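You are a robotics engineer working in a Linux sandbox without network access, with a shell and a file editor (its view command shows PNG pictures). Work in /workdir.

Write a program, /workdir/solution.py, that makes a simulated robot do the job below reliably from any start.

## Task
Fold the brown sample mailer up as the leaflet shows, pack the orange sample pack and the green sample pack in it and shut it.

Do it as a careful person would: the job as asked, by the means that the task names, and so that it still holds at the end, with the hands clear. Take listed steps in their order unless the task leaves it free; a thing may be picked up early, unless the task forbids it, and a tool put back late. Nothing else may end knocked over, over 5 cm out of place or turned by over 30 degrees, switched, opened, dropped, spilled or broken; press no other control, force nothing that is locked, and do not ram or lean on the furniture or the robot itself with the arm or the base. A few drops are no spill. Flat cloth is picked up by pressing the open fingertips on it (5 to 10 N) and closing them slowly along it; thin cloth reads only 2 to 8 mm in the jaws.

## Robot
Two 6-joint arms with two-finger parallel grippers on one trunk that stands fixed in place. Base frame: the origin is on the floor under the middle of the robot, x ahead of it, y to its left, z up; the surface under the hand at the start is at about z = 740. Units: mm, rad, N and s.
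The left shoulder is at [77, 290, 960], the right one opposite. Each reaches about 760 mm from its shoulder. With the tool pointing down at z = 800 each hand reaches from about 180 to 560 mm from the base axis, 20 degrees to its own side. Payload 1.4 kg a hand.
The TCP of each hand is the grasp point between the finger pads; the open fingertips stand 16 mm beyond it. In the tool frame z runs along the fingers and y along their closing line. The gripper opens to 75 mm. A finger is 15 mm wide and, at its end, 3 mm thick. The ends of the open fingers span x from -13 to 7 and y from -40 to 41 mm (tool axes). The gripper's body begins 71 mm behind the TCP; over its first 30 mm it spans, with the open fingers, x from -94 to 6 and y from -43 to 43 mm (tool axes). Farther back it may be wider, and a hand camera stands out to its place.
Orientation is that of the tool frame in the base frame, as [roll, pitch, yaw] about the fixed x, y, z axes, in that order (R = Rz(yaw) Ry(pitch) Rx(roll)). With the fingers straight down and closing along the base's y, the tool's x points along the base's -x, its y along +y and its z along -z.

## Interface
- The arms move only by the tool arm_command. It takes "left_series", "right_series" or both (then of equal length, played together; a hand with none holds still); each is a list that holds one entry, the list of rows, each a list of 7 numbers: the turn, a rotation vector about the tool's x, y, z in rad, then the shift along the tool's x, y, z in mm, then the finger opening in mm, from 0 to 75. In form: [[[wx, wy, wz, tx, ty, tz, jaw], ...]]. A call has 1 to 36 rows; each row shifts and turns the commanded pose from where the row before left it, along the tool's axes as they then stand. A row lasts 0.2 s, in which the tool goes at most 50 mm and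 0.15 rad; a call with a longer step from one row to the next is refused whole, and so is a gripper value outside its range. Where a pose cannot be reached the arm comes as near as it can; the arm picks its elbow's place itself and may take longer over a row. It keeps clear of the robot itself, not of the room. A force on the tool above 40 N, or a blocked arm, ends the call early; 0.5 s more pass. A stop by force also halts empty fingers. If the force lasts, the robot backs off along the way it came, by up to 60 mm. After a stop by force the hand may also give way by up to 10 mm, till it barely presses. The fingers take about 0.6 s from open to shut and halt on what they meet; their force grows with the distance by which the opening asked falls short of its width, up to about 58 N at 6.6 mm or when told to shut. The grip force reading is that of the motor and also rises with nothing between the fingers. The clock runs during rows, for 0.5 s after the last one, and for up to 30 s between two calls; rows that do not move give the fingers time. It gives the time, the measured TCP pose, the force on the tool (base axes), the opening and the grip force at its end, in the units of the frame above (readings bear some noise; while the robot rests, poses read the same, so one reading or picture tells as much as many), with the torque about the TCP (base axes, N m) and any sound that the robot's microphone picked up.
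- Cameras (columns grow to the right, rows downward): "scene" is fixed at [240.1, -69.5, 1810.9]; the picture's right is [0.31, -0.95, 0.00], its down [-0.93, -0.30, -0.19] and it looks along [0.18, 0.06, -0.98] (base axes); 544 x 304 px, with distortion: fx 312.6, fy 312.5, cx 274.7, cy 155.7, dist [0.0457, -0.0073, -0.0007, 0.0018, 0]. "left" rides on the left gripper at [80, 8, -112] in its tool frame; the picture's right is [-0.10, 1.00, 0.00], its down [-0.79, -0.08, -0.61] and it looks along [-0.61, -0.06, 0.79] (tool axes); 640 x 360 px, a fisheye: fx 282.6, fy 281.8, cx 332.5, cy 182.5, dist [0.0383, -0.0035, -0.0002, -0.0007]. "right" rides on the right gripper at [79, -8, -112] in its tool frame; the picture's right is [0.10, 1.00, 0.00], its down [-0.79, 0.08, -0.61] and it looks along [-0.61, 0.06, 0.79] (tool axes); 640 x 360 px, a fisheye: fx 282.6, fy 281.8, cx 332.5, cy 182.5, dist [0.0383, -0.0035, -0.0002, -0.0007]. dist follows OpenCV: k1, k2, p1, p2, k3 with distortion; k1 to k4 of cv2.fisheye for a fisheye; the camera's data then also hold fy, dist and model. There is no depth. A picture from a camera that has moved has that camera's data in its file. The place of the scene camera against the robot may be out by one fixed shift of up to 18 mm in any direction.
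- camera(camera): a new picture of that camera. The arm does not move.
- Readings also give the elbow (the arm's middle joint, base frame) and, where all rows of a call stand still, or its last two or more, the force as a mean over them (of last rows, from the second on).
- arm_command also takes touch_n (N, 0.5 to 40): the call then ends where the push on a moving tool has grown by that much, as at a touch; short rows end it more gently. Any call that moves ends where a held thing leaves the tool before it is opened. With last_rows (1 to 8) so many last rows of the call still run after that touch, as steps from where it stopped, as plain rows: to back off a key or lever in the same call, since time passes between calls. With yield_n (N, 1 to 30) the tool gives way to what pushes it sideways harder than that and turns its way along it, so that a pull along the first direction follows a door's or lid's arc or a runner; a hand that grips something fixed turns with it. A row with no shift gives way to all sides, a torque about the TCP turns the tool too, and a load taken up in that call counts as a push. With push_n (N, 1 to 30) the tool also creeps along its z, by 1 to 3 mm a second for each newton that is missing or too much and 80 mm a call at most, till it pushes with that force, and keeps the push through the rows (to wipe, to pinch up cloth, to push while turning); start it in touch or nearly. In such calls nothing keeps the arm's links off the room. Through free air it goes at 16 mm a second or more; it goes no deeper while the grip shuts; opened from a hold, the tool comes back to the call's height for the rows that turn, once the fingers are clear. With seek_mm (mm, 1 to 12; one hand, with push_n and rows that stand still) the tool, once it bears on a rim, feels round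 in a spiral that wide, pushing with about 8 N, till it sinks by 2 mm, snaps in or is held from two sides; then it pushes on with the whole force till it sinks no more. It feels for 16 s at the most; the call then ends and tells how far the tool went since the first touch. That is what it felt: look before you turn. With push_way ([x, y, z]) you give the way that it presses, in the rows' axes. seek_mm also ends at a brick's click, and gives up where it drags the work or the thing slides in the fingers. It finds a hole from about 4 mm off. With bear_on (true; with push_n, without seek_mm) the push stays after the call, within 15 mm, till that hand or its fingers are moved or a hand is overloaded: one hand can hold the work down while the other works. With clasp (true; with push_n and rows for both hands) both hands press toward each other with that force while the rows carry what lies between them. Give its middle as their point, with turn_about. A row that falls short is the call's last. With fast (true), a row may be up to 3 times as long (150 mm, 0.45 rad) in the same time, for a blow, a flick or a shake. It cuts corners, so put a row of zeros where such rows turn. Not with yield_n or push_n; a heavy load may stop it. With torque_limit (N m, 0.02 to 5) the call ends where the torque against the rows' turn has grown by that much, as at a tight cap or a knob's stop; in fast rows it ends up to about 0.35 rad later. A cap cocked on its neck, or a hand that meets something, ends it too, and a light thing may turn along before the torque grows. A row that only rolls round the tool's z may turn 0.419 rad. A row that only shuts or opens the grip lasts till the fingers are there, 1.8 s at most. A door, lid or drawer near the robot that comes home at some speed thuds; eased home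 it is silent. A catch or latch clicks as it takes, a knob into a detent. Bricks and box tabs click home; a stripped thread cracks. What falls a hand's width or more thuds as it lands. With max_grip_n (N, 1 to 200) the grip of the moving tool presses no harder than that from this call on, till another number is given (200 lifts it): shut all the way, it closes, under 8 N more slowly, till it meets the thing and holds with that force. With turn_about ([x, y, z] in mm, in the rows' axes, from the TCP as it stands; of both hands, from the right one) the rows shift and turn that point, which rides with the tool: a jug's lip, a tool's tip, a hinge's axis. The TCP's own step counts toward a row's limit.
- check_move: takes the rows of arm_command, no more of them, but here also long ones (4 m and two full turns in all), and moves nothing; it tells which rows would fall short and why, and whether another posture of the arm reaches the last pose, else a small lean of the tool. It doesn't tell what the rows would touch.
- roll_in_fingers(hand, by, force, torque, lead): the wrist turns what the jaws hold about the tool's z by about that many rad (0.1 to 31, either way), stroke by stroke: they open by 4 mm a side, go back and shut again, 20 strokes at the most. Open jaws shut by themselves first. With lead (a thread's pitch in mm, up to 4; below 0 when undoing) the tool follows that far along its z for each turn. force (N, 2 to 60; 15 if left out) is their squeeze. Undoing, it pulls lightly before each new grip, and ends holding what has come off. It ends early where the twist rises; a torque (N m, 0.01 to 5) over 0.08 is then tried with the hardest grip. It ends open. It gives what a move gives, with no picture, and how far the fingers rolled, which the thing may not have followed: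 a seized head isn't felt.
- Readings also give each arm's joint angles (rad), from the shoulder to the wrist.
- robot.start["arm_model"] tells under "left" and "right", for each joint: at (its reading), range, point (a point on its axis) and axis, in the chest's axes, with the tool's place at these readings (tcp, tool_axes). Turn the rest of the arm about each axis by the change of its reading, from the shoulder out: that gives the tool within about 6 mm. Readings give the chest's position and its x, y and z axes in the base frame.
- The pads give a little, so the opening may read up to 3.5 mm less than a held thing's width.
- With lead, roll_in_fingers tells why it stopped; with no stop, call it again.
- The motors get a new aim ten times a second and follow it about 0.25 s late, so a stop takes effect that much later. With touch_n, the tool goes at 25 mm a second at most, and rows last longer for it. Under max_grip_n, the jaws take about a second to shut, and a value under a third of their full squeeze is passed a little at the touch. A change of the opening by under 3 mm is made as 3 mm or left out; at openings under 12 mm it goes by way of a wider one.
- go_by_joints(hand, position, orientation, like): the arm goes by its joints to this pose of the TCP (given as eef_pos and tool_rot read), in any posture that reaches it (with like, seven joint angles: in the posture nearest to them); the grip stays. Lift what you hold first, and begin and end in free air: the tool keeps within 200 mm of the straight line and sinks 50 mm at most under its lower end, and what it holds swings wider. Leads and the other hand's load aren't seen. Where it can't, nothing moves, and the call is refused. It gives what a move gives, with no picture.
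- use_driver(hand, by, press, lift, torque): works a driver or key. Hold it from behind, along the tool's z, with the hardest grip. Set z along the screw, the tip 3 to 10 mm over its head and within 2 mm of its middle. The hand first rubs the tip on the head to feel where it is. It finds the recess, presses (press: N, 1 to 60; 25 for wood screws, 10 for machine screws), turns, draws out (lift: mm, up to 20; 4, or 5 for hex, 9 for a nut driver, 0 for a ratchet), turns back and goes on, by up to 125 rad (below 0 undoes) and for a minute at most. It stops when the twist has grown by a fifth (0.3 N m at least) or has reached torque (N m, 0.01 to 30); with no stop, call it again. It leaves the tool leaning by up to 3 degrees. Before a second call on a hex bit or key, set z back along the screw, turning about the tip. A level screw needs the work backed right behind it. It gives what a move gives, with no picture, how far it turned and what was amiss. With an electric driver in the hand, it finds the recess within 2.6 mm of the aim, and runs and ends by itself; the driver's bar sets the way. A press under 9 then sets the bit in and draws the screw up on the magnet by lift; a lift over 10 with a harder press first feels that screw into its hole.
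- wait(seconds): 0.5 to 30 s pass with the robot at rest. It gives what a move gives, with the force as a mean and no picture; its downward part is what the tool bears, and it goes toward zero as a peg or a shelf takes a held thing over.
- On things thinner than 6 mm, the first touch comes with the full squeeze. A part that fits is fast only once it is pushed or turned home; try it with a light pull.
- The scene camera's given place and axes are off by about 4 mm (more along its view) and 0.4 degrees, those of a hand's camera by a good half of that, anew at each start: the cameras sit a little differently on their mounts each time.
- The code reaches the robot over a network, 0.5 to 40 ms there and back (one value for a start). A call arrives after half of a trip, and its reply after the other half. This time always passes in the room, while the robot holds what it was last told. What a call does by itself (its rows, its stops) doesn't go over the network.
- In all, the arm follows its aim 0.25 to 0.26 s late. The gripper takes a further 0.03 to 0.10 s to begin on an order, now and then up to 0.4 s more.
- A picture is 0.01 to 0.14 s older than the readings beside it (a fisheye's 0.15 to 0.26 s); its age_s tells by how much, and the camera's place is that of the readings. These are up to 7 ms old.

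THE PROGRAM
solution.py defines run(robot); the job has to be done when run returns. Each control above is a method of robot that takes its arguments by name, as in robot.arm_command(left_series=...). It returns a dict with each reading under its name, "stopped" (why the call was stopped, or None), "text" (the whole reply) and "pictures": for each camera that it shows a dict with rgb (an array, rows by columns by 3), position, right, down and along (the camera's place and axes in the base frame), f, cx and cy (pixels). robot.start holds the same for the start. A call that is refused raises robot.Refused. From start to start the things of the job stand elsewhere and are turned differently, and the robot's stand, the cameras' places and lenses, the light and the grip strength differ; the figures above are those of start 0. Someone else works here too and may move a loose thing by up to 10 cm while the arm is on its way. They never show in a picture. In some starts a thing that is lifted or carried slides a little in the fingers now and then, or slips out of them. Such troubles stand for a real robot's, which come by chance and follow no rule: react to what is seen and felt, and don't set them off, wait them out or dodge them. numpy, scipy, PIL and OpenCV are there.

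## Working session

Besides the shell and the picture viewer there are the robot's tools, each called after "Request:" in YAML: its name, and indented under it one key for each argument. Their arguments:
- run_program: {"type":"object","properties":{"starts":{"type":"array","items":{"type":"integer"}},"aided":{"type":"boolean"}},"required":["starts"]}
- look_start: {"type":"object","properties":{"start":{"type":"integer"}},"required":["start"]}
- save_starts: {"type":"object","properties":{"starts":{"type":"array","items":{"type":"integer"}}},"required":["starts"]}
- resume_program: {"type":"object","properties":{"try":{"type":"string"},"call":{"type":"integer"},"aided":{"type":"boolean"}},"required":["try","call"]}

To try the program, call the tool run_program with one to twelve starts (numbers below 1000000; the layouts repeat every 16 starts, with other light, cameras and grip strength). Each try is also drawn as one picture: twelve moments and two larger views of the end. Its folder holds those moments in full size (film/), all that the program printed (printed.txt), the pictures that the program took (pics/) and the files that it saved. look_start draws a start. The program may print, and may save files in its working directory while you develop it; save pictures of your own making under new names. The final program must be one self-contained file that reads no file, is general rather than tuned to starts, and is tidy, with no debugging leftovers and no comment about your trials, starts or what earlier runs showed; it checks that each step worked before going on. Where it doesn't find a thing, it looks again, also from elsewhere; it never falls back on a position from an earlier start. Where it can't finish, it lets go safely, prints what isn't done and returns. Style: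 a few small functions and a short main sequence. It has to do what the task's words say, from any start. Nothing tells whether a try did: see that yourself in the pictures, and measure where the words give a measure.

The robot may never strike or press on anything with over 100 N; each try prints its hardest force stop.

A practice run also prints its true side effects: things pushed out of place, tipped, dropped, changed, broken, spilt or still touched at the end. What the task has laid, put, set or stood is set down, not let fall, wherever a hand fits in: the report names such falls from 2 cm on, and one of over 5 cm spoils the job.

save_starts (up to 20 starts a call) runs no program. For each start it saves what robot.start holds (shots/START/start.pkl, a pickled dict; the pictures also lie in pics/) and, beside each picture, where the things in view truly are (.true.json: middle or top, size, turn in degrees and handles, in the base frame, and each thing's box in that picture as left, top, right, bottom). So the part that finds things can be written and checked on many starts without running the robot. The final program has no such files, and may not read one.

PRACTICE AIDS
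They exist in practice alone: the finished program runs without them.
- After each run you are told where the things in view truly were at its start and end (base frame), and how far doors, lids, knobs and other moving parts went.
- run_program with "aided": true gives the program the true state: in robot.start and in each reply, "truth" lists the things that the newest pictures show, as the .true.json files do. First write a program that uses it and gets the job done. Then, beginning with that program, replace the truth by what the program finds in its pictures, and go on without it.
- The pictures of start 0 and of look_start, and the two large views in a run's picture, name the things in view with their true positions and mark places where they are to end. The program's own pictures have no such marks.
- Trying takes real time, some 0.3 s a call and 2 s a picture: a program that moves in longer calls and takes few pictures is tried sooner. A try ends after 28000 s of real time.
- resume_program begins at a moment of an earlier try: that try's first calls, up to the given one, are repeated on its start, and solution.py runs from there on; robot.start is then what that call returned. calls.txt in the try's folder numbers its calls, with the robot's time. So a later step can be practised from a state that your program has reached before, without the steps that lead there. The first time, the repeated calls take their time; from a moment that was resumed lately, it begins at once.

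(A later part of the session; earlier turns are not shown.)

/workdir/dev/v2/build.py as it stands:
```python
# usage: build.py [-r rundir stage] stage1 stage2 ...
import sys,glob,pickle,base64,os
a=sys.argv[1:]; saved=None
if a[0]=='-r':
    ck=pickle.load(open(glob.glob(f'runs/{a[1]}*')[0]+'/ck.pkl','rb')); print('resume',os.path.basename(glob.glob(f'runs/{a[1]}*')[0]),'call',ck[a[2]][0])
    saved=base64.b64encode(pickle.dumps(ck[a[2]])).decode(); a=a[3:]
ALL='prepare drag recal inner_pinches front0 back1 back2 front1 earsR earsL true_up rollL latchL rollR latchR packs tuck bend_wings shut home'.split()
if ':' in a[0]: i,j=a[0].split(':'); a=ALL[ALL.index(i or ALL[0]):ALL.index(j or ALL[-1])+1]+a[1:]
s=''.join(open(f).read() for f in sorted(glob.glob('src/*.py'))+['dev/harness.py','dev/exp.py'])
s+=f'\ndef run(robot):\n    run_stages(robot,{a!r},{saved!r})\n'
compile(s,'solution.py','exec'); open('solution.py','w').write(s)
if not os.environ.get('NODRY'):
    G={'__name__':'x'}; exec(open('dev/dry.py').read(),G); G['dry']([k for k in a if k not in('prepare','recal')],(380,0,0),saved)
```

```bash
cd /workdir; cat src/e_packs.py src/f_lid.py
```

```text
# ---------------------------------------------------------------- the packs (each hand has the one on its side)

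def see_pack(cell, hand):
    """Place (u, v, yaw) of the hand's pack, if its camera shows it."""
    found = find_pack(*cell.view(hand)[:2], PACK[hand], cell.shape())
    if found is not None:
        return np.r_[(found[:2] - cell.place[:2]) @ cell.frame()[1][:2, :2], (found[2] - cell.place[2]) % 180]


def seek_pack(cell, hand):
    for x, y, pitch in ((340, 370, -10), (300, 330, 10), (380, 300, -25), (330, 480, 0), (350, 200, 0)):
        pose = np.array([x, y * SIDE[hand], TABLE + 225]), tool(0, pitch)
        cell.play({hand: cell.swing(hand, pose, 75)}, rest=3, max_grip_n=200)
        pack = see_pack(cell, hand)
        if pack is not None:
            return pack
    raise Failed("the %s pack is not to be seen" % PACK[hand])


def holds_pack(cell, hand):
    return cell.arms[hand].jaw == 0 and cell.gap(hand) > 16


def in_tray(pack):
    return pack is not None and abs(pack[0]) < 48 and abs(pack[1]) < 70


def take_pack(cell, hand, pack):
    """Close in on the pack, seeing it anew on the way, and grip it across."""
    def around(R, back):
        return at(np.r_[pack[:2], 5] + R @ [back / 5, 0, -back], R, 75)

    def merit(choice):
        room = min(8, *(cell.room(hand, around(choice[0], b)) for b in (0, 90)))
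        return room - 0.01 * norm(choice[0] - cell.aim(hand)[1]) * (back < 80)

    back = 80
    for _ in range(10):
        R, pitch = max(((tool(pack[2] + half, pitch, roll), pitch)
                        for roll in (0, -12, 12) for pitch in (-25, -10, 5, 20) for half in (0, 180)), key=merit)
        cell.travel(**{hand: around(R, back)}, rest=3)
        before, pack = pack, see_pack(cell, hand)
        if pack is None:
            lift(cell, hand, 110)
            pack, back = seek_pack(cell, hand), 80
        elif norm(pack[:2] - before[:2]) > 15 or abs(sin(pack[2] - before[2])) > 0.15:
            back = 80
        elif back > 30:
            back = 30
        else:
            cell.go(hand, around(R, 0), speed=50)
            cell.settle(hand, 1.5)
            cell.grip(hand, 0, 10)
            if holds_pack(cell, hand):
                cell.pitch_on_pack[hand] = pitch
                return
            cell.grip(hand, 75)
            back = 80
    raise Failed("the %s pack cannot be gripped" % PACK[hand])


def put_aside(cell, hand, high):
    """Carry the held pack clear of the folding and set it down. Tells whether it stayed in the fingers."""
    p, R = cell.from_base((np.r_[ASIDE[hand], 800], tool(0, cell.pitch_on_pack[hand])))
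    lift(cell, hand, high)
    cell.go(hand, at([*p[:2], high], R))
    held = holds_pack(cell, hand)
    if held:
        cell.go(hand, at([*p[:2], 5], R), speed=40, rest=1)
        cell.grip(hand, 70)
    lift(cell, hand, 70)
    watch(cell, hand)
    return held


def clear_pack(cell, hand):
    take_pack(cell, hand, seek_pack(cell, hand))
    check(put_aside(cell, hand, 22), "the pack slipped")


def lower_pack(cell, hand, over):
    """Set the held pack down across the tray: the orange one at the back, the green one before it."""
    s = SIDE[hand]
    cell.travel(**{hand: over(-10, 100, v=230 * s)})
    cell.go(hand, over(0, 95), over(20 * s, 80, -15 * s))
    u, lean = (28, -15) if s > 0 else (-13, 0)
    for stop in [over(27 * s, z, -15 * s) for z in (40, 24, 13)] + [over(u, 9 - lean / 4, lean)]:
        if holds_pack(cell, hand) and cell.pressure(hand) < 9:
            cell.go(hand, stop, speed=40, rest=1)
    if holds_pack(cell, hand):
        cell.grip(hand, 50)
    (p, R), jaw = cell.aim(hand), cell.arms[hand].jaw
    cell.go(hand, free([p[0] - R[0, 2] * 0.7 * (98 - p[2]), 0, 98], R, jaw))


def stow_pack(cell, hand):
    def over(u, z, lean=0, v=0, jaw=0):
        return at([u, v, z], ry(lean) @ tool(-90 * s, cell.pitch_on_pack[hand]))._replace(jaw=jaw)

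    s, pack = SIDE[hand], seek_pack(cell, hand)
    if not in_tray(pack):
        take_pack(cell, hand, pack)
        if cell.pitch_on_pack[hand] > 0:
            put_aside(cell, hand, 22)
            raise Failed("the grip on the pack does not suit the tray")
        lift(cell, hand, 93)
        if holds_pack(cell, hand):
            lower_pack(cell, hand, over)
            cell.go(hand, over(0, 110, v=70 * s, jaw=75), rest=3)
            pack = see_pack(cell, hand)
            cell.go(hand, over(-10, 110, v=230 * s, jaw=75))
    look(cell)
    check(in_tray(pack), "the %s pack is not in the tray" % PACK[hand])


def clear_front(cell):
    """Slide back a pack that lies where the tuck flap has to go down."""
    R = ry(-20) @ tool(90, -25)
    for hand in ("left", "right", "right"):
        pack = see_pack(cell, hand)
        if pack is None or abs(pack[0]) > 60 or abs(pack[1]) > 70:
            continue
        edge = pack[0] - 50 * abs(cos(pack[2])) - 22.5 * abs(sin(pack[2]))
        if edge < -53:
            u, to = pack[0] + 5, pack[0] + 5 - 38 - edge
            clamp(cell, "left")
            cell.travel(right=at([u - 25, -130, 120], R))
            cell.go("right", at([u - 15, -50, 85], R), at([u - 2, -20, 32], R))
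            cell.go("right", at([u, -20, 22], R, push=-2 * UP), at([to, -20, 22], R, push=(2, 0, -2)), speed=25, rest=1)
            cell.go("right", at([to, -20, 30], R), at([-40, -50, 85], R), at([-50, -130, 120], R))
            watch(cell, "right")
            unclamp(cell, "left")
            look(cell)

# ---------------------------------------------------------------- the lid
# a is the direction in which the lid points: 0 away from the robot, 90 up, 180 shut.

def lid_direction(cell):
    return cell.angles["back"] + cell.angles["lid"]


def on_lid(a, along, v, inward=0):
    return np.array([62.5 + along * cos(a) - inward * sin(a), v, 64.6 + along * sin(a) + inward * cos(a)])


def shift_tray(cell, place):
    """Slide the tray by the wall that the left hand holds."""
    stop = free(*cell.aim("left"))
    cell.place = place
    cell.go("left", stop, speed=40, rest=2)


def holding_tuck(a, t, jaw=0, v=-62):
    """The right hand's fingers on the tuck flap, which points at t degrees."""
    return free(on_lid(a, 119.4 + 36 * cos(t - a), v, 36 * sin(t - a)), ry(-t) @ tool(0, 25, 90), jaw)


def bend_tuck(cell):
    """Bend the tuck flap in and draw the lid upright by it."""
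    clamp(cell, "left")
    shift_tray(cell, TUCK_PLACE)
    look(cell, "right")
    a = lid_direction(cell)
    t = max(90, a + cell.angles["tuck"])
    around = holding_tuck(a, a + cell.angles["tuck"], 55)._replace(R=holding_tuck(a, t).R)
    cell.travel(right=around.moved([0, -90, 20]))
    cell.go("right", around.moved([0, -40, 0]), around)
    cell.go("right", holding_tuck(a, t, 8), speed=30)
    check(cell.grip("right", 0, 15) > 0.8, "the tuck flap is not in the jaws")
    cell.angles.update(tuck=60, lid=0)
    cell.go("right", *[holding_tuck(a, bent) for bent in np.linspace(t, 168, 12)], speed=60)
    cell.wait(4)
    cell.go("right", *[holding_tuck(raised, 165) for raised in np.linspace(a, 108, 8)], speed=60, rest=12)
    cell.grip("right", 55)
    cell.go("right", holding_tuck(96, 158, 55, -170))
    shift_tray(cell, LID_PLACE)
    unclamp(cell, "left")
    look(cell)
    check(cell.angles["tuck"] > 35 and lid_direction(cell) > 75, "the tuck flap does not stay bent")


def holding_wing(s, a, w, jaw=0, out=36):
    return free(on_lid(a, 62, s * (86.7 + out * cos(w)), out * sin(w)), ry(-a) @ rx(s * max(w, 14)) @ tool(0, 18, -90 * s), jaw)


def around_wing(s, a, v, jaw, inward):
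    """One finger behind the lid, the other before the wing."""
    return free(on_lid(a, 65, s * v, inward - jaw / 2), ry(-a) @ tool(0, 20, -90 * s), jaw)


def take_wings(cell, a, hands):
    w = {SIDE[hand]: cell.angles[hand + " wing"] for hand in hands}
    cell.travel(**{hand: holding_wing(SIDE[hand], a, w[SIDE[hand]], 50, 110) for hand in hands})
    cell.go_both(lambda s: [holding_wing(s, a, w[s], 50)], hands)
    cell.go_both(lambda s: [holding_wing(s, a, w[s], 12)], hands, rest=1)
    cell.go_both(lambda s: [holding_wing(s, a, max(w[s], 14))], hands, rest=2, max_grip_n=15)
    check(all(cell.gap(hand) > 0.8 for hand in hands), "a wing is not in the jaws")
    cell.go_both(lambda s: [holding_wing(s, a, bent) for bent in (30, 45, 30, 20)], hands, speed=70)


def turn_wing_in(cell, hand, a):
    s = SIDE[hand]
    cell.angles[hand + " wing"] = 25
    cell.go(hand, *[holding_wing(s, a, w) for w in np.linspace(20, 118, 14)], speed=70)
    cell.wait(4)
    check(cell.gap(hand) > 0.8, "a wing slipped from the jaws")
    cell.angles[hand + " wing"] = cell.seen[hand + " wing"] = 66
    cell.go(hand, *[holding_wing(s, a, w) for w in np.linspace(118, 66, 6)])
    cell.grip(hand, 24)
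    cell.go(hand, holding_wing(s, a, 66, 24, 75), holding_wing(s, a, 40, 24, 80), around_wing(s, a, 130, 60, 25))


def bend_wings(cell):
    """Turn each wing in as far as the wrist goes, then squeeze it toward the lid; the other hand holds the lid."""
    a, flat = lid_direction(cell), [hand for hand in SIDE if cell.angles[hand + " wing"] < 45]
    if flat:
        take_wings(cell, a, flat)
    for hand, s in SIDE.items():
        around = partial(around_wing, s, a)
        if hand in flat:
            turn_wing_in(cell, hand, a)
        else:
            cell.travel(**{hand: around(170, 60, 25)})
        cell.go(hand, around(110, 60, 25))
        cell.angles[hand + " wing"] = cell.seen[hand + " wing"] = 90
        cell.go(hand, around(75, 55, 27), around(66, 33, 30), around(55, 28, 26), around(52, 19, 17.5), speed=40, rest=2)
    cell.wait(6)
    cell.go_both(lambda s: [around_wing(s, a, 60, 34, 30), around_wing(s, a, 90, 40, 32), around_wing(s, a, 150, 40, 30)])
    look(cell)
    check(all(cell.angles[hand + " wing"] > 78 for hand in SIDE), "a wing does not stay in")


def across(front, rear, lean=0, push=0):
    """The right hand's fingertips at two points of the mailer's middle plane."""
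    R = ry(np.degrees(np.arctan2(front[2] - rear[2], rear[0] - front[0])) + lean) @ tool(90, -40)
    gap = norm(front - rear)
    return Stop(front - R[:, 1] * gap / 2 + 3.5 * UP, R, gap, np.r_[-push * UP, 0, 0, 0])


def over_tuck_crease(a, tuck, wider=0, push=0):
    """One fingertip on the tuck flap and one on the lid: their distance sets the flap's angle."""
    def on_tuck(t):
        return on_lid(a, 119.4 + down * cos(t) + 1.5 * sin(t), -5, down * sin(t) - 1.5 * cos(t))

    down, spanned = np.interp(a, [95, 120, 150], [32, 38, 36]), tuck if a > 99 else 108
    rear = on_lid(a, np.interp(a, [90, 120, 150], [99, 90, 84]), -5, -1.5)
    stop = across(on_tuck(spanned), rear, -wider / 3 - max(0, 110 - a) / 3, push)
    return stop.moved(on_tuck(tuck) - on_tuck(spanned) - stop.R[:, 1] * wider / 2)._replace(jaw=stop.jaw + wider)


def lead_tuck_in(cell):
    """Swing the lid down with the flap curled in, till the flap's edge is behind the front wall."""
    a, backing = lid_direction(cell), ry(15) @ tool(-88, -40)
    check(a < 106, "the lid is neither open nor shut")
    a = min(a, 99)
    cell.travel(right=at([20, -180, 215], tool(90, -35), 60), left=at([70, 190, 120], backing))
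    above = over_tuck_crease(a, 45, 22)
    cell.go("right", above.moved([-30, -60, 22]), above.moved([8, 0, 22]))
    cell.go("right", *[over_tuck_crease(a, *grip) for grip in ((45, 22), (65, 18), (80, 8), (90, 0))], speed=40)
    cell.angles.update(lid=90, tuck=90)
    cell.go("right", *[over_tuck_crease(b, 90) for b in ((a + 100) / 2, *range(100, 131, 5))], speed=30)
    cell.go("left", at([115, 40, 60], backing), at([105, -8, 35], backing))
    cell.go("left", at([68, -8, 35], backing, push=(-3, 0, 0)), speed=40)
    cell.go("right", over_tuck_crease(135, 118), over_tuck_crease(140, 118), speed=40)
    cell.go("right", over_tuck_crease(145, 118), over_tuck_crease(150, 116), speed=30)
    cell.go("right", over_tuck_crease(156, 114, push=2), over_tuck_crease(161, 110, push=3), speed=30, rest=1)
    for b, front in ((163, (-58, 75)), (167, (-64, 92)), (174, (-64, 88))):
        cell.go("right", across(np.array([front[0], -5, front[1]]), on_lid(b, 84, -5, -1.5), push=3), speed=30)
    cell.go("left", at([80, -8, 35], backing), speed=30)
    cell.go("left", at([105, 30, 50], backing), at([70, 190, 120], backing))


def shut_lid(cell):
    R = tool(90, -30)
    if lid_direction(cell) < 150:
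        clear_front(cell)
        lead_tuck_in(cell)
    cell.go("right", at([-48, -5, 100], R, cell.arms["right"].jaw), at([-42, 0, 86], R), speed=50)
    for z, force in ((74, 3), (67, 5), (66, 8), (66, 11)):
        if cell.pressure("right") < 20:
            cell.go("right", at([-42, 0, z], R, push=-force * UP), speed=30, rest=2)
    height = cell.tip("right")[0][2]
    lift(cell, "right", 120)
    look(cell)
    check(height < 67 and cell.angles["lid"] > 78 and cell.angles["tuck"] > 60, "the lid does not go down flush")


# ---------------------------------------------------------------- the job

def let_go(cell):
    """Set down a pack that is still held, free both hands and bring them up."""
    for hand, arm in cell.arms.items():
        for _ in range(2):
            try:
                if holds_pack(cell, hand) and cell.gap(hand) > 35:
                    put_aside(cell, hand, 100)
                p, R = cell.tip(hand)
                if norm(arm.aim[0] - watch_pose(hand)[0]) > 30:
                    jaw = min(75, cell.gap(hand) + 20 * (cell.gap(hand) > 0.8))
                    cell.go(hand, free(p + 3 * UP, R, jaw), rest=2, max_grip_n=200)
                    cell.go(hand, free(p + (85 * UP if p[2] < 70 else -80 * R[:, 2]), R, jaw))
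                    watch(cell, hand)
                    arm.recover(cell.state)
                break
            except (Failed, cell.robot.Refused) as trouble:
                print("While letting go:", trouble)


def persist(cell, step, *args):
    """Every step ends with its own check. After a miss: let go, look again and do it from the state that shows."""
    for attempt in range(4):
        try:
            if attempt and step is not calibrate:
                look(cell)
            step(cell, *args)
            return True
        except (Failed, cell.robot.Refused) as trouble:
            print("Trouble:", trouble)
            let_go(cell)
    return False


STEPS = [("find the blank", calibrate),
         ("move the orange pack aside", clear_pack, "left"),
         ("move the green pack aside", clear_pack, "right"),
         ("lay the blank square", lay_blank),
         ("turn up the left strip's end", start_side, "left"),
         ("turn up the right strip's end", start_side, "right"),
         ("raise the back wall", raise_back),
         ("raise the front wall", raise_front),
         ("fold the right ears in", fold_ears, "right"),
         ("fold the left ears in", fold_ears, "left"),
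         ("square the end walls", square_ends),
         ("roll and lock the left wall", close_side, "left"),
         ("roll and lock the right wall", close_side, "right"),
         ("let the tray stand", release_tray),
         ("pack the orange pack", stow_pack, "left"),
         ("pack the green pack", stow_pack, "right"),
         ("bend the tuck flap", bend_tuck),
         ("bend the lid's wings", bend_wings),
         ("shut the lid", shut_lid)]


def run(robot):
    cell = Cell(robot)
    for i, (what, *step) in enumerate(STEPS):
        if not persist(cell, *step):
            print("Not done:", "; ".join(rest[0] for rest in STEPS[i:]))
            return
        print("Done:", what)
```

```bash
cd /workdir; cat src/b_vision.py; cat dev/build.py; ls dev; ls runs | tail -8
```

```text
# ---------------------------------------------------------------- seeing the mailer

MOUNT = {"left": (np.array([80.3, 7.8, -112]), turn(np.radians([-28.43, -31.39, 91.8]))),
         "right": (np.array([79.2, -8.5, -112]), turn(np.radians([-30.57, -27.74, 81.1])))}


def camera_mount(hand, pics):
    """The camera's pose in the tool frame, from where it sees the two open fingertips."""
    grey = np.max([p["rgb"].mean(2) for p in pics], 0).astype(np.float32)
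    tips = []
    for y in (-39.6, 39.6):
        u, v = project(pics[0], MOUNT[hand], [6.5, y, 15.3]).astype(int)
        window = cv2.resize(grey[v - 22:v + 23, u - 22:u + 23], None, fx=5, fy=5, interpolation=cv2.INTER_CUBIC)
        dark = (window < (np.median(window) + window.min()) / 2).astype(np.uint8)
        _, labels, stats, _ = cv2.connectedComponentsWithStats(dark)
        rows, cols = np.nonzero(labels == 1 + stats[1:, 4].argmax())
        near = (rows > rows.min() + 5) & (rows < rows.min() + 25)
        tips.append([u - 22.4 + cols[near].mean() / 5, v - 22.4 + rows.min() / 5])
    d = rays(pics[0], MOUNT[hand], tips)
    depth = np.linalg.lstsq(np.c_[-d[0], d[1]], [0, 79.2, 0], rcond=None)[0]
    return [6.5, 0, 15.3] - depth @ d / 2, MOUNT[hand][1]


def brownness(rgb):
    c = rgb.astype(np.float32)
    return (c[..., 0] - c[..., 2]) / (c.sum(-1) + 60)


def filled(size, pixels):
    mask = np.zeros(size, np.uint8)
    for i in range(len(PANELS)):
        cv2.fillPoly(mask, [np.int32(pixels[OWNER == i].round())], 1)
    return mask


def find_blank(pic, pose):
    """Rough place (x, y, yaw) of the flat blank in one picture, and how well its shape matches there."""
    res = 5.0
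    xs, ys = np.arange(-150, 950, res), np.arange(-700, 700, res)
    view = top_view(pic, pose, xs, ys, TABLE + CARD)
    brown, seen = brownness(view), view.max(2) > 70
    brown = (np.clip((brown - np.percentile(brown[seen], 40)) / 0.05, 0, 1) * 2 - 1) * seen
    best = (-1, None)
    for yaw in range(-180, 180, 3):
        shape = filled((141, 141), (EDGE_POINTS @ rz(yaw).T)[:, 1::-1] / res + 70)
        rim = cv2.dilate(shape, np.ones((9, 9))) - shape
        score = cv2.matchTemplate(brown.astype(np.float32), np.float32(shape / shape.sum() - rim / rim.sum()),
                                  cv2.TM_CCORR) / 2
        i, j = np.unravel_index(score.argmax(), score.shape)
        if score[i, j] > best[0]:
            best = score[i, j], np.array([xs[i + 70], ys[j + 70], yaw])
    return best[1], best[0]


def find_steps(pic, uv, n, reach):
    """Along each normal the strongest brown-to-grey step within reach pixels, and whether there is one."""
    if "warmth" not in pic:
        c = cv2.GaussianBlur(pic["rgb"].astype(np.float32), (0, 0), 0.7)
        dark = cv2.morphologyEx(np.uint8((c[..., 0] < 95) & (brownness(c) < 0.07)), cv2.MORPH_OPEN, np.ones((5, 5)))
        pic["warmth"] = np.where(cv2.dilate(dark, np.ones((7, 7))), np.nan, c[..., 0] - c[..., 2])
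    s = np.arange(-reach - 2, reach + 2.01, 0.5)
    X = uv[:, None] + n[:, None] * s[:, None]
    w = map_coordinates(pic["warmth"], [X[..., 1], X[..., 0]], order=1, cval=np.nan)
    step = np.nan_to_num(w[:, :-6] + w[:, 1:-5] + w[:, 2:-4] - w[:, 4:-2] - w[:, 5:-1] - w[:, 6:]) / 3
    i, k = np.arange(len(uv)), (step[:, 1:-1] * (1 - 0.3 * abs(s[4:-4]) / reach)).argmax(1) + 1
    a, b, c = step[i, k - 1], step[i, k], step[i, k + 1]
    offset = s[3 + k] + 0.25 * np.clip((c - a) / np.maximum(2 * b - a - c, 1e-6), -1, 1)
    return uv + n * offset[:, None], (b > 12) & (b >= np.maximum(a, c)) & (np.minimum(a, c) > 0)


def outline_matches(pic, camera, shape, reach):
    """Match the edges that stand against the background: their panels, flat points, pixels and normals."""
    low, high, out, along = (project(pic, camera, folded(shape, OWNER, EDGE_POINTS + shift)) for shift in
                             ([0, 0, -CARD], 0, EDGE_NORMALS, np.cross(EDGE_NORMALS, [0, 0, 1])))
    n = (along - high)[:, ::-1] * [-1, 1]
    n *= (np.sign(((out - high) * n).sum(1)) / (norm(n, axis=1) + 1e-9))[:, None]
    under = (((low - high) * n).sum(1) > 0)[:, None]
    uv, mask = np.where(under, low, high), filled(np.array(pic["rgb"].shape[:2]) * 2, low + high)
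    free = ~np.any([map_coordinates(mask, 2 * (uv + n * d).T[::-1], order=0, cval=1) for d in (0.7, 2, 4)], 0)
    found, ok = find_steps(pic, uv[free], n[free], reach)
    free[free] = ok
    return OWNER[free], (EDGE_POINTS - under * [0, 0, CARD])[free], found[ok], n[free]


def misses(pic, camera, shape, matches):
    owner, points, uv, n = matches
    return ((project(pic, camera, folded(shape, owner, points)) - uv) * n).sum(1)


def robust_step(residuals, x, scale):
    """One step on unknowns of spread 1, in which residuals well beyond the scale count for little."""
    miss = residuals(x)
    J = np.array([residuals(x + step) - miss for step in 1e-3 * np.eye(len(x))]).T / 1e-3
    step = np.zeros(len(x))
    for s in scale * np.array([2.5, 1.7, 1.3, 1, 1, 1]):
        weight = 0.4 * min(1, s) / (s ** 2 + (miss + J @ step) ** 2)
        step = np.linalg.solve(J.T * weight @ J + np.eye(len(x)), -J.T @ (weight * miss) - x)
    return x + step


def fit_mailer(views, guess, spread, reaches=(20, 12, 7, 4, 2, 2)):
    """Lay the mailer's outline on the views: (picture, camera pose, doubt about it in mm and degrees).
    Gives the shape and the views with their cameras corrected."""
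    def unpack(x):
        return guess + spread * x[:len(guess)], [
            (pic, (p + doubt[0] * a, turn(np.radians(doubt[1] * b)) @ R), doubt)
            for (pic, (p, R), doubt), (a, b) in zip(views, x[len(guess):].reshape(-1, 2, 3))]

    def residuals(x):
        shape, moved = unpack(x)
        return np.concatenate([misses(*view[:2], shape, m) for view, m in zip(moved, matches)])

    x = np.zeros(len(guess) + 6 * len(views))
    for reach in reaches:
        shape, moved = unpack(x)
        matches = [outline_matches(*view[:2], shape, reach) for view in moved]
        x = robust_step(residuals, x, reach / 5)
    return unpack(x)


def support(shape, views, reach=2):
    """How much of the outline shows in the views; edges that fall on each other count once."""
    return sum(len(np.unique(outline_matches(*view[:2], shape, reach)[2] // 5, axis=0)) for view in views)


# ---------------------------------------------------------------- seeing the packs

PACK_TOP = TABLE + 19


def match_pack(pic, camera, near, half, res, yaws):
    """The best score and place (x, y, yaw) of a pack, label up or down, within half (x, y) of a point."""
    n = int(90 / res)
    xs, ys = (c + res * np.arange(-n - h // res, n + h // res + 1) for c, h in zip(near, half))
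    tint, pale = cv2.split(top_view(pic, camera, xs, ys, PACK_TOP))
    best = (0, None)
    for yaw in yaws:
        top, label = (np.array([[-50, -22.5], [50, -22.5], [50, y], [-50, y]]) @ rz(-yaw)[:2, :2] for y in (22.5, 10.5))
        foot = top + (camera[0][:2] - near - top) * 19 / (camera[0][2] - TABLE)
        whole, white = (np.float32(cv2.fillConvexPoly(np.zeros((2 * n + 1,) * 2, np.uint8), cv2.convexHull(
            np.int32(16 * (corners[:, ::-1] / res + n))), 1, shift=4)) for corners in (np.r_[top, foot], label))
        area = cv2.dilate(whole, cv2.getStructuringElement(cv2.MORPH_ELLIPSE, (int(16 / res) | 1,) * 2))
        for white in (white, 0 * white):
            a, b = (part - within * part.sum() / within.sum() for part, within in
                    ((whole - white, area), (0.4 * white, area - whole + white)))
            score = (cv2.matchTemplate(tint, a, cv2.TM_CCORR) + cv2.matchTemplate(pale, b, cv2.TM_CCORR)) * res / norm([a, b])
            i, j = np.unravel_index(score.argmax(), score.shape)
            if score[i, j] > best[0]:
                best = score[i, j], np.array([xs[i + n], ys[j + n], yaw])
    return best


def find_pack(pic, camera, colour, mailer):
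    """Place (x, y, yaw) of the pack with this colour on its sides and on a band of its label, or None."""
    rgb = pic["rgb"]
    table = np.median(rgb[(abs(brownness(rgb)) < 0.05) & (rgb.min(2) > 80)], 0)
    r, g, b = cv2.split(np.float32(rgb * table[1] / table))
    card = cv2.dilate(filled(r.shape, project(pic, camera, folded(mailer, OWNER, EDGE_POINTS))), np.ones((7, 7)))
    tint = np.clip(r - g - 42 * card if colour == "orange" else np.minimum(g - r, 1.6 * (g - b)), 8, 50) - 8
    pale = np.clip(2 * cv2.morphologyEx(b, cv2.MORPH_CLOSE, np.ones((7, 7))) - b - table[1], -25, 50)
    pale *= cv2.dilate(cv2.blur(tint, (5, 5)), np.ones((121, 121))) > 15
    pic, under = dict(pic, rgb=np.dstack([tint, np.float32(pale)])), np.array([420, camera[0][1]])
    score, place = match_pack(pic, camera, under, (230, 420), 3, range(0, 360, 8))
    if score > 300:
        score, place = match_pack(pic, camera, place[:2], (50, 50), 1, place[2] + np.r_[-14:15:2, 166:195:2])
    return place if score > 750 else None
# usage: build.py [-r rundir stage] stage1 from:to ...
import sys,glob,pickle,base64,os
a=sys.argv[1:]; saved=None
if a[0]=='-r':
    d=glob.glob(f'runs/{a[1]}*')[0]; ck=pickle.load(open(d+'/ck.pkl','rb')); print('resume',os.path.basename(d),'call',ck[a[2]][0])
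    saved=base64.b64encode(pickle.dumps(ck[a[2]])).decode(); a=a[3:]
s=''.join(open(f).read() for f in sorted(glob.glob('src/*.py'))+['dev/harness.py','dev/exp.py'])
G={}; exec(compile(s,'solution.py','exec'),G); ALL=G['NAMES']; st=[]
for k in a:
    if ':' in k and '(' not in k: i,j=k.split(':'); st+=ALL[ALL.index(i or ALL[0]):ALL.index(j or ALL[-1])+1]
    else: st.append(k)
s+=f'\nPEEK.update({os.environ.get("PEEK","{}")})\ndef run(robot):\n    run_stages(robot,{st!r},{saved!r})\n'
compile(s,'solution.py','exec'); open('solution.py','w').write(s); print(st[0],'..',st[-1])
Q.py
base0.py
bot.py
build.py
c1.py
c2.py
c3.py
c4.py
c5.py
calerr.py
calview.py
cam.py
colS.pkl
crop.py
data.py
dry.py
e.py
end.py
exp.py
exp_old.py
exp_v1.py
fit0.py
flex.py
fmax.py
harness.py
k1.py
k2.py
kin.py
lay.py
leaf.py
leaf2.py
load.py
lv.py
model.py
mont.py
obs.pkl
p.py
p.sh
packs.py
packs2.py
pk.py
pk2.py
pk3.py
pk4.py
q.py
range.py
relook.py
src_v1
sub.py
sync.py
t1.py
t10.py
t11.py
t2.py
t3.py
t4.py
t5.py
t6.py
t7.py
t8.py
t9.py
tab.py
tidy.py
tr.py
v1.py
v2
v2.py
116_start4
117_start10
117_start11
117_start5
117_start8
117_start9
118_start11
119_start11
```

```bash
cd /workdir; cat dev/harness.py | head -80; python3 dev/build.py :
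```

```text
# ================= DEV HARNESS
import pickle, base64, traceback, sys, contextlib
np.set_printoptions(precision=1, suppress=True, linewidth=200)
REF={'left outer wall':(0,98.2),'right outer wall':(0,-98.2),'back wall':(61.5,0),'front wall':(-61.5,0)}
SHORT={'left outer wall':'Lo','left wall top':'Lt','left inner wall':'Li','right outer wall':'Ro','right wall top':'Rt','right inner wall':'Ri','front wall':'F','back wall':'B','left front ear':'LFe','right front ear':'RFe','left back ear':'LBe','right back ear':'RBe','lid':'lid','left lid wing':'Lw','right lid wing':'Rw','tuck flap':'T'}
PEEK={}
def callers():
    f=sys._getframe(2); out=[]
    while f and f.f_code.co_name not in('persist','run_stages_'):
        if f.f_code.co_name not in('play','go','go_both','travel','grip','f','wait','<dictcomp>','<listcomp>','look_'): out.append(f.f_code.co_name)
        f=f.f_back
    return out
class Spy:
    def __init__(s, robot, n=0):
        s.r=robot; s.start=robot.start; s.n=n; s.Refused=robot.Refused; s.truth=robot.start.get('truth'); s.pics=[]; s.cell=None; s.log=[]
    def __getattr__(s, name):
        def f(**kw):
            who=callers()
            try: r=getattr(s.r,name)(**kw)
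            except s.Refused as e: print('  [REFUSED in %s: %s]'%(who,str(e)[:200])); raise
            s.n+=1; c=s.cell
            if r.get('truth'): s.truth=r['truth']
            for k in r:
                if not k.startswith(('left_','right_','chest','left joints','right joints')) and k not in('time','text','truth','pictures','stops so far') and not k.startswith('stopped in') and r[k]: print('  [call %d %s: %s]'%(s.n,k,'slid' if 'left the tool' in str(r[k]) else str(r[k])[:70]))
            if name=='arm_command':
                hands=[k[:-7] for k in kw if 'series' in k]; c.state=r
                s.log.append(dict(n=s.n,who=who,state={k:v for k,v in r.items() if k not in('pictures','text')},told={h:a.told for h,a in c.arms.items()},hands=hands,tip={h:c.tip(h) for h in SIDE},aim={h:c.aim(h) for h in SIDE},place=c.place.copy()))
                show(c,who[0] if who else '',hands,[k for w in who for k in PEEK.get(w,())])
            if name=='camera': s.pics.append(dict(n=s.n,who=who,cam=kw['camera'],pic=r['pictures'][kw['camera']],truth=r.get('truth'),cell=dump(c)))
            return r
        return f
def dump(c):
    d={k:v for k,v in c.__dict__.items() if k not in('robot','arms','state')}
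    return pickle.dumps((d,{h:a.__dict__ for h,a in c.arms.items()},{k:v for k,v in c.state.items() if k not in('pictures','text','truth')}))
def undump(blob):
    d,arms,st=pickle.loads(blob); c=Cell.__new__(Cell); c.pitch_on_pack=dict.fromkeys(SIDE,0); c.__dict__.update(d); c.state=st; c.arms={}
    for h in arms: a=Arm.__new__(Arm); a.__dict__.update(arms[h]); c.arms[h]=a
    return c
def true_place(truth):
    a=[];b=[];m=None
    for t in truth or []:
        if t['name'][20:] in REF: a.append(REF[t['name'][20:]]); b.append(t['pivot'][:2])
        if t['name']=='brown sample mailer': m=t
    if len(a)<3: return m and np.array([*m['centre'][:2],(m['yaw']+270)%360-180])
    a=np.array(a)@[1,1j];b=np.array(b)@[1,1j]; w=np.angle(((b-b.mean())*np.conj(a-a.mean())).sum()); c=b.mean()-np.exp(1j*w)*a.mean()
    return np.array([c.real,c.imag,np.degrees(w)])
def angles(c): return {SHORT[t['name'][20:]]:t['now'] for t in c.robot.truth or [] if t['name'][20:] in SHORT}
def show(c, label='', hands=(), cams=()):
    n=c.robot.n
    for k in cams: c.picture(k)
    A=angles(c); T=c.robot.truth or []; m=[t for t in T if t['name']=='brown sample mailer']
    s='%d %s:'%(n,label)
    for h in hands if label not in('watch','survey') else ():
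        s+=' %s%s e%s f%s g%.0f/%.0f'%(h[0].upper(),c.tip(h)[0],c.tip(h)[0]-c.aim(h)[0],np.round(c.state[h+'_wrist_force']).astype(int),c.state[h+'_finger_gap'],c.state[h+'_grasp_force'])
    if m:
        pl=true_place(T); s+=' |box %s z%d t%d|'%((pl-c.place-getattr(c,'gauge',0)),m[0]['centre'][2]-741,m[0]['tilt'])
        for t in T:
            x=rz(-pl[2])@(np.array(t.get('centre',[0,0,0]))-[*pl[:2],740])
            if 'pack' in t['name'] and abs(x[1])<80: s+=' %su=%d %sz=%d'%(t['name'][0],x[0],t['name'][0],x[2])
    print(' '.join(s.split()),' '.join('%s=%d'%(k,round(A[k])) for k in SHORT.values() if k in A))
def key(n):
    w=n.split(); return {'front':'F','back':'B','tuck':'T'}.get(n,n) if len(w)==1 else w[0][0].upper()+{'front':'Fe','back':'Be','wing':'w','outer':'o','rim':'t','inner':'i'}[w[1]]
def instrument():
    G=globals(); look0,cal0,see0=look,calibrate,see_pack
    def look_(c,*hands):
        before=c.place.copy(); look0(c,*hands); k=(len(hands) or 2)+1
        T=list({t['name']:t for P in c.robot.pics[-k:] for t in P['truth'] or []}.values()); c.robot.truth=T; A=angles(c)
        for P in c.robot.pics[-k:]: P['shape']=c.shape()
        print(c.robot.n,'LOOK',c.place.round(),'moved',(c.place-before).round(),'err%s'%(true_place(T)-c.place-getattr(c,'gauge',0)) if true_place(T) is not None else '',' '.join('%s=%d%s'%(key(n),round(a),'(%d)'%round(A[key(n)]) if key(n) in A and abs(A[key(n)]-a)>(1.2 if n in('front','back') else 4) else '') for n,a in c.angles.items()))
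    def cal_(c):
        cal0(c); c.gauge=true_place(c.robot.truth)-c.place if c.robot.truth else 0; print(c.robot.n,'CAL',c.place,'gauge',c.gauge)
    def see_(c,h):
        p=see0(c,h); T=[t for t in c.robot.truth or [] if t['name'].startswith(PACK[h])]
        print(c.robot.n,'PACK',PACK[h],p,*['true %s'%np.r_[c.frame()[1].T@(t['centre']-c.frame()[0]-np.r_[(getattr(c,'gauge',0)*np.ones(3))[:2],0]),(t['yaw']-c.place[2])%180] for t in T]); return p
    G['look'],G['calibrate'],G['see_pack']=look_,cal_,see_
    for i,s in enumerate(STEPS): STEPS[i]=(s[0],G[s[1].__name__],*s[2:])
def stage_name(s): return s[1].__name__+''.join(a[0].upper() for a in s[2:])
NAMES=[stage_name(s) for s in STEPS]
def run_stages(robot, stages, saved=None):
calibrate .. shut_lid
```

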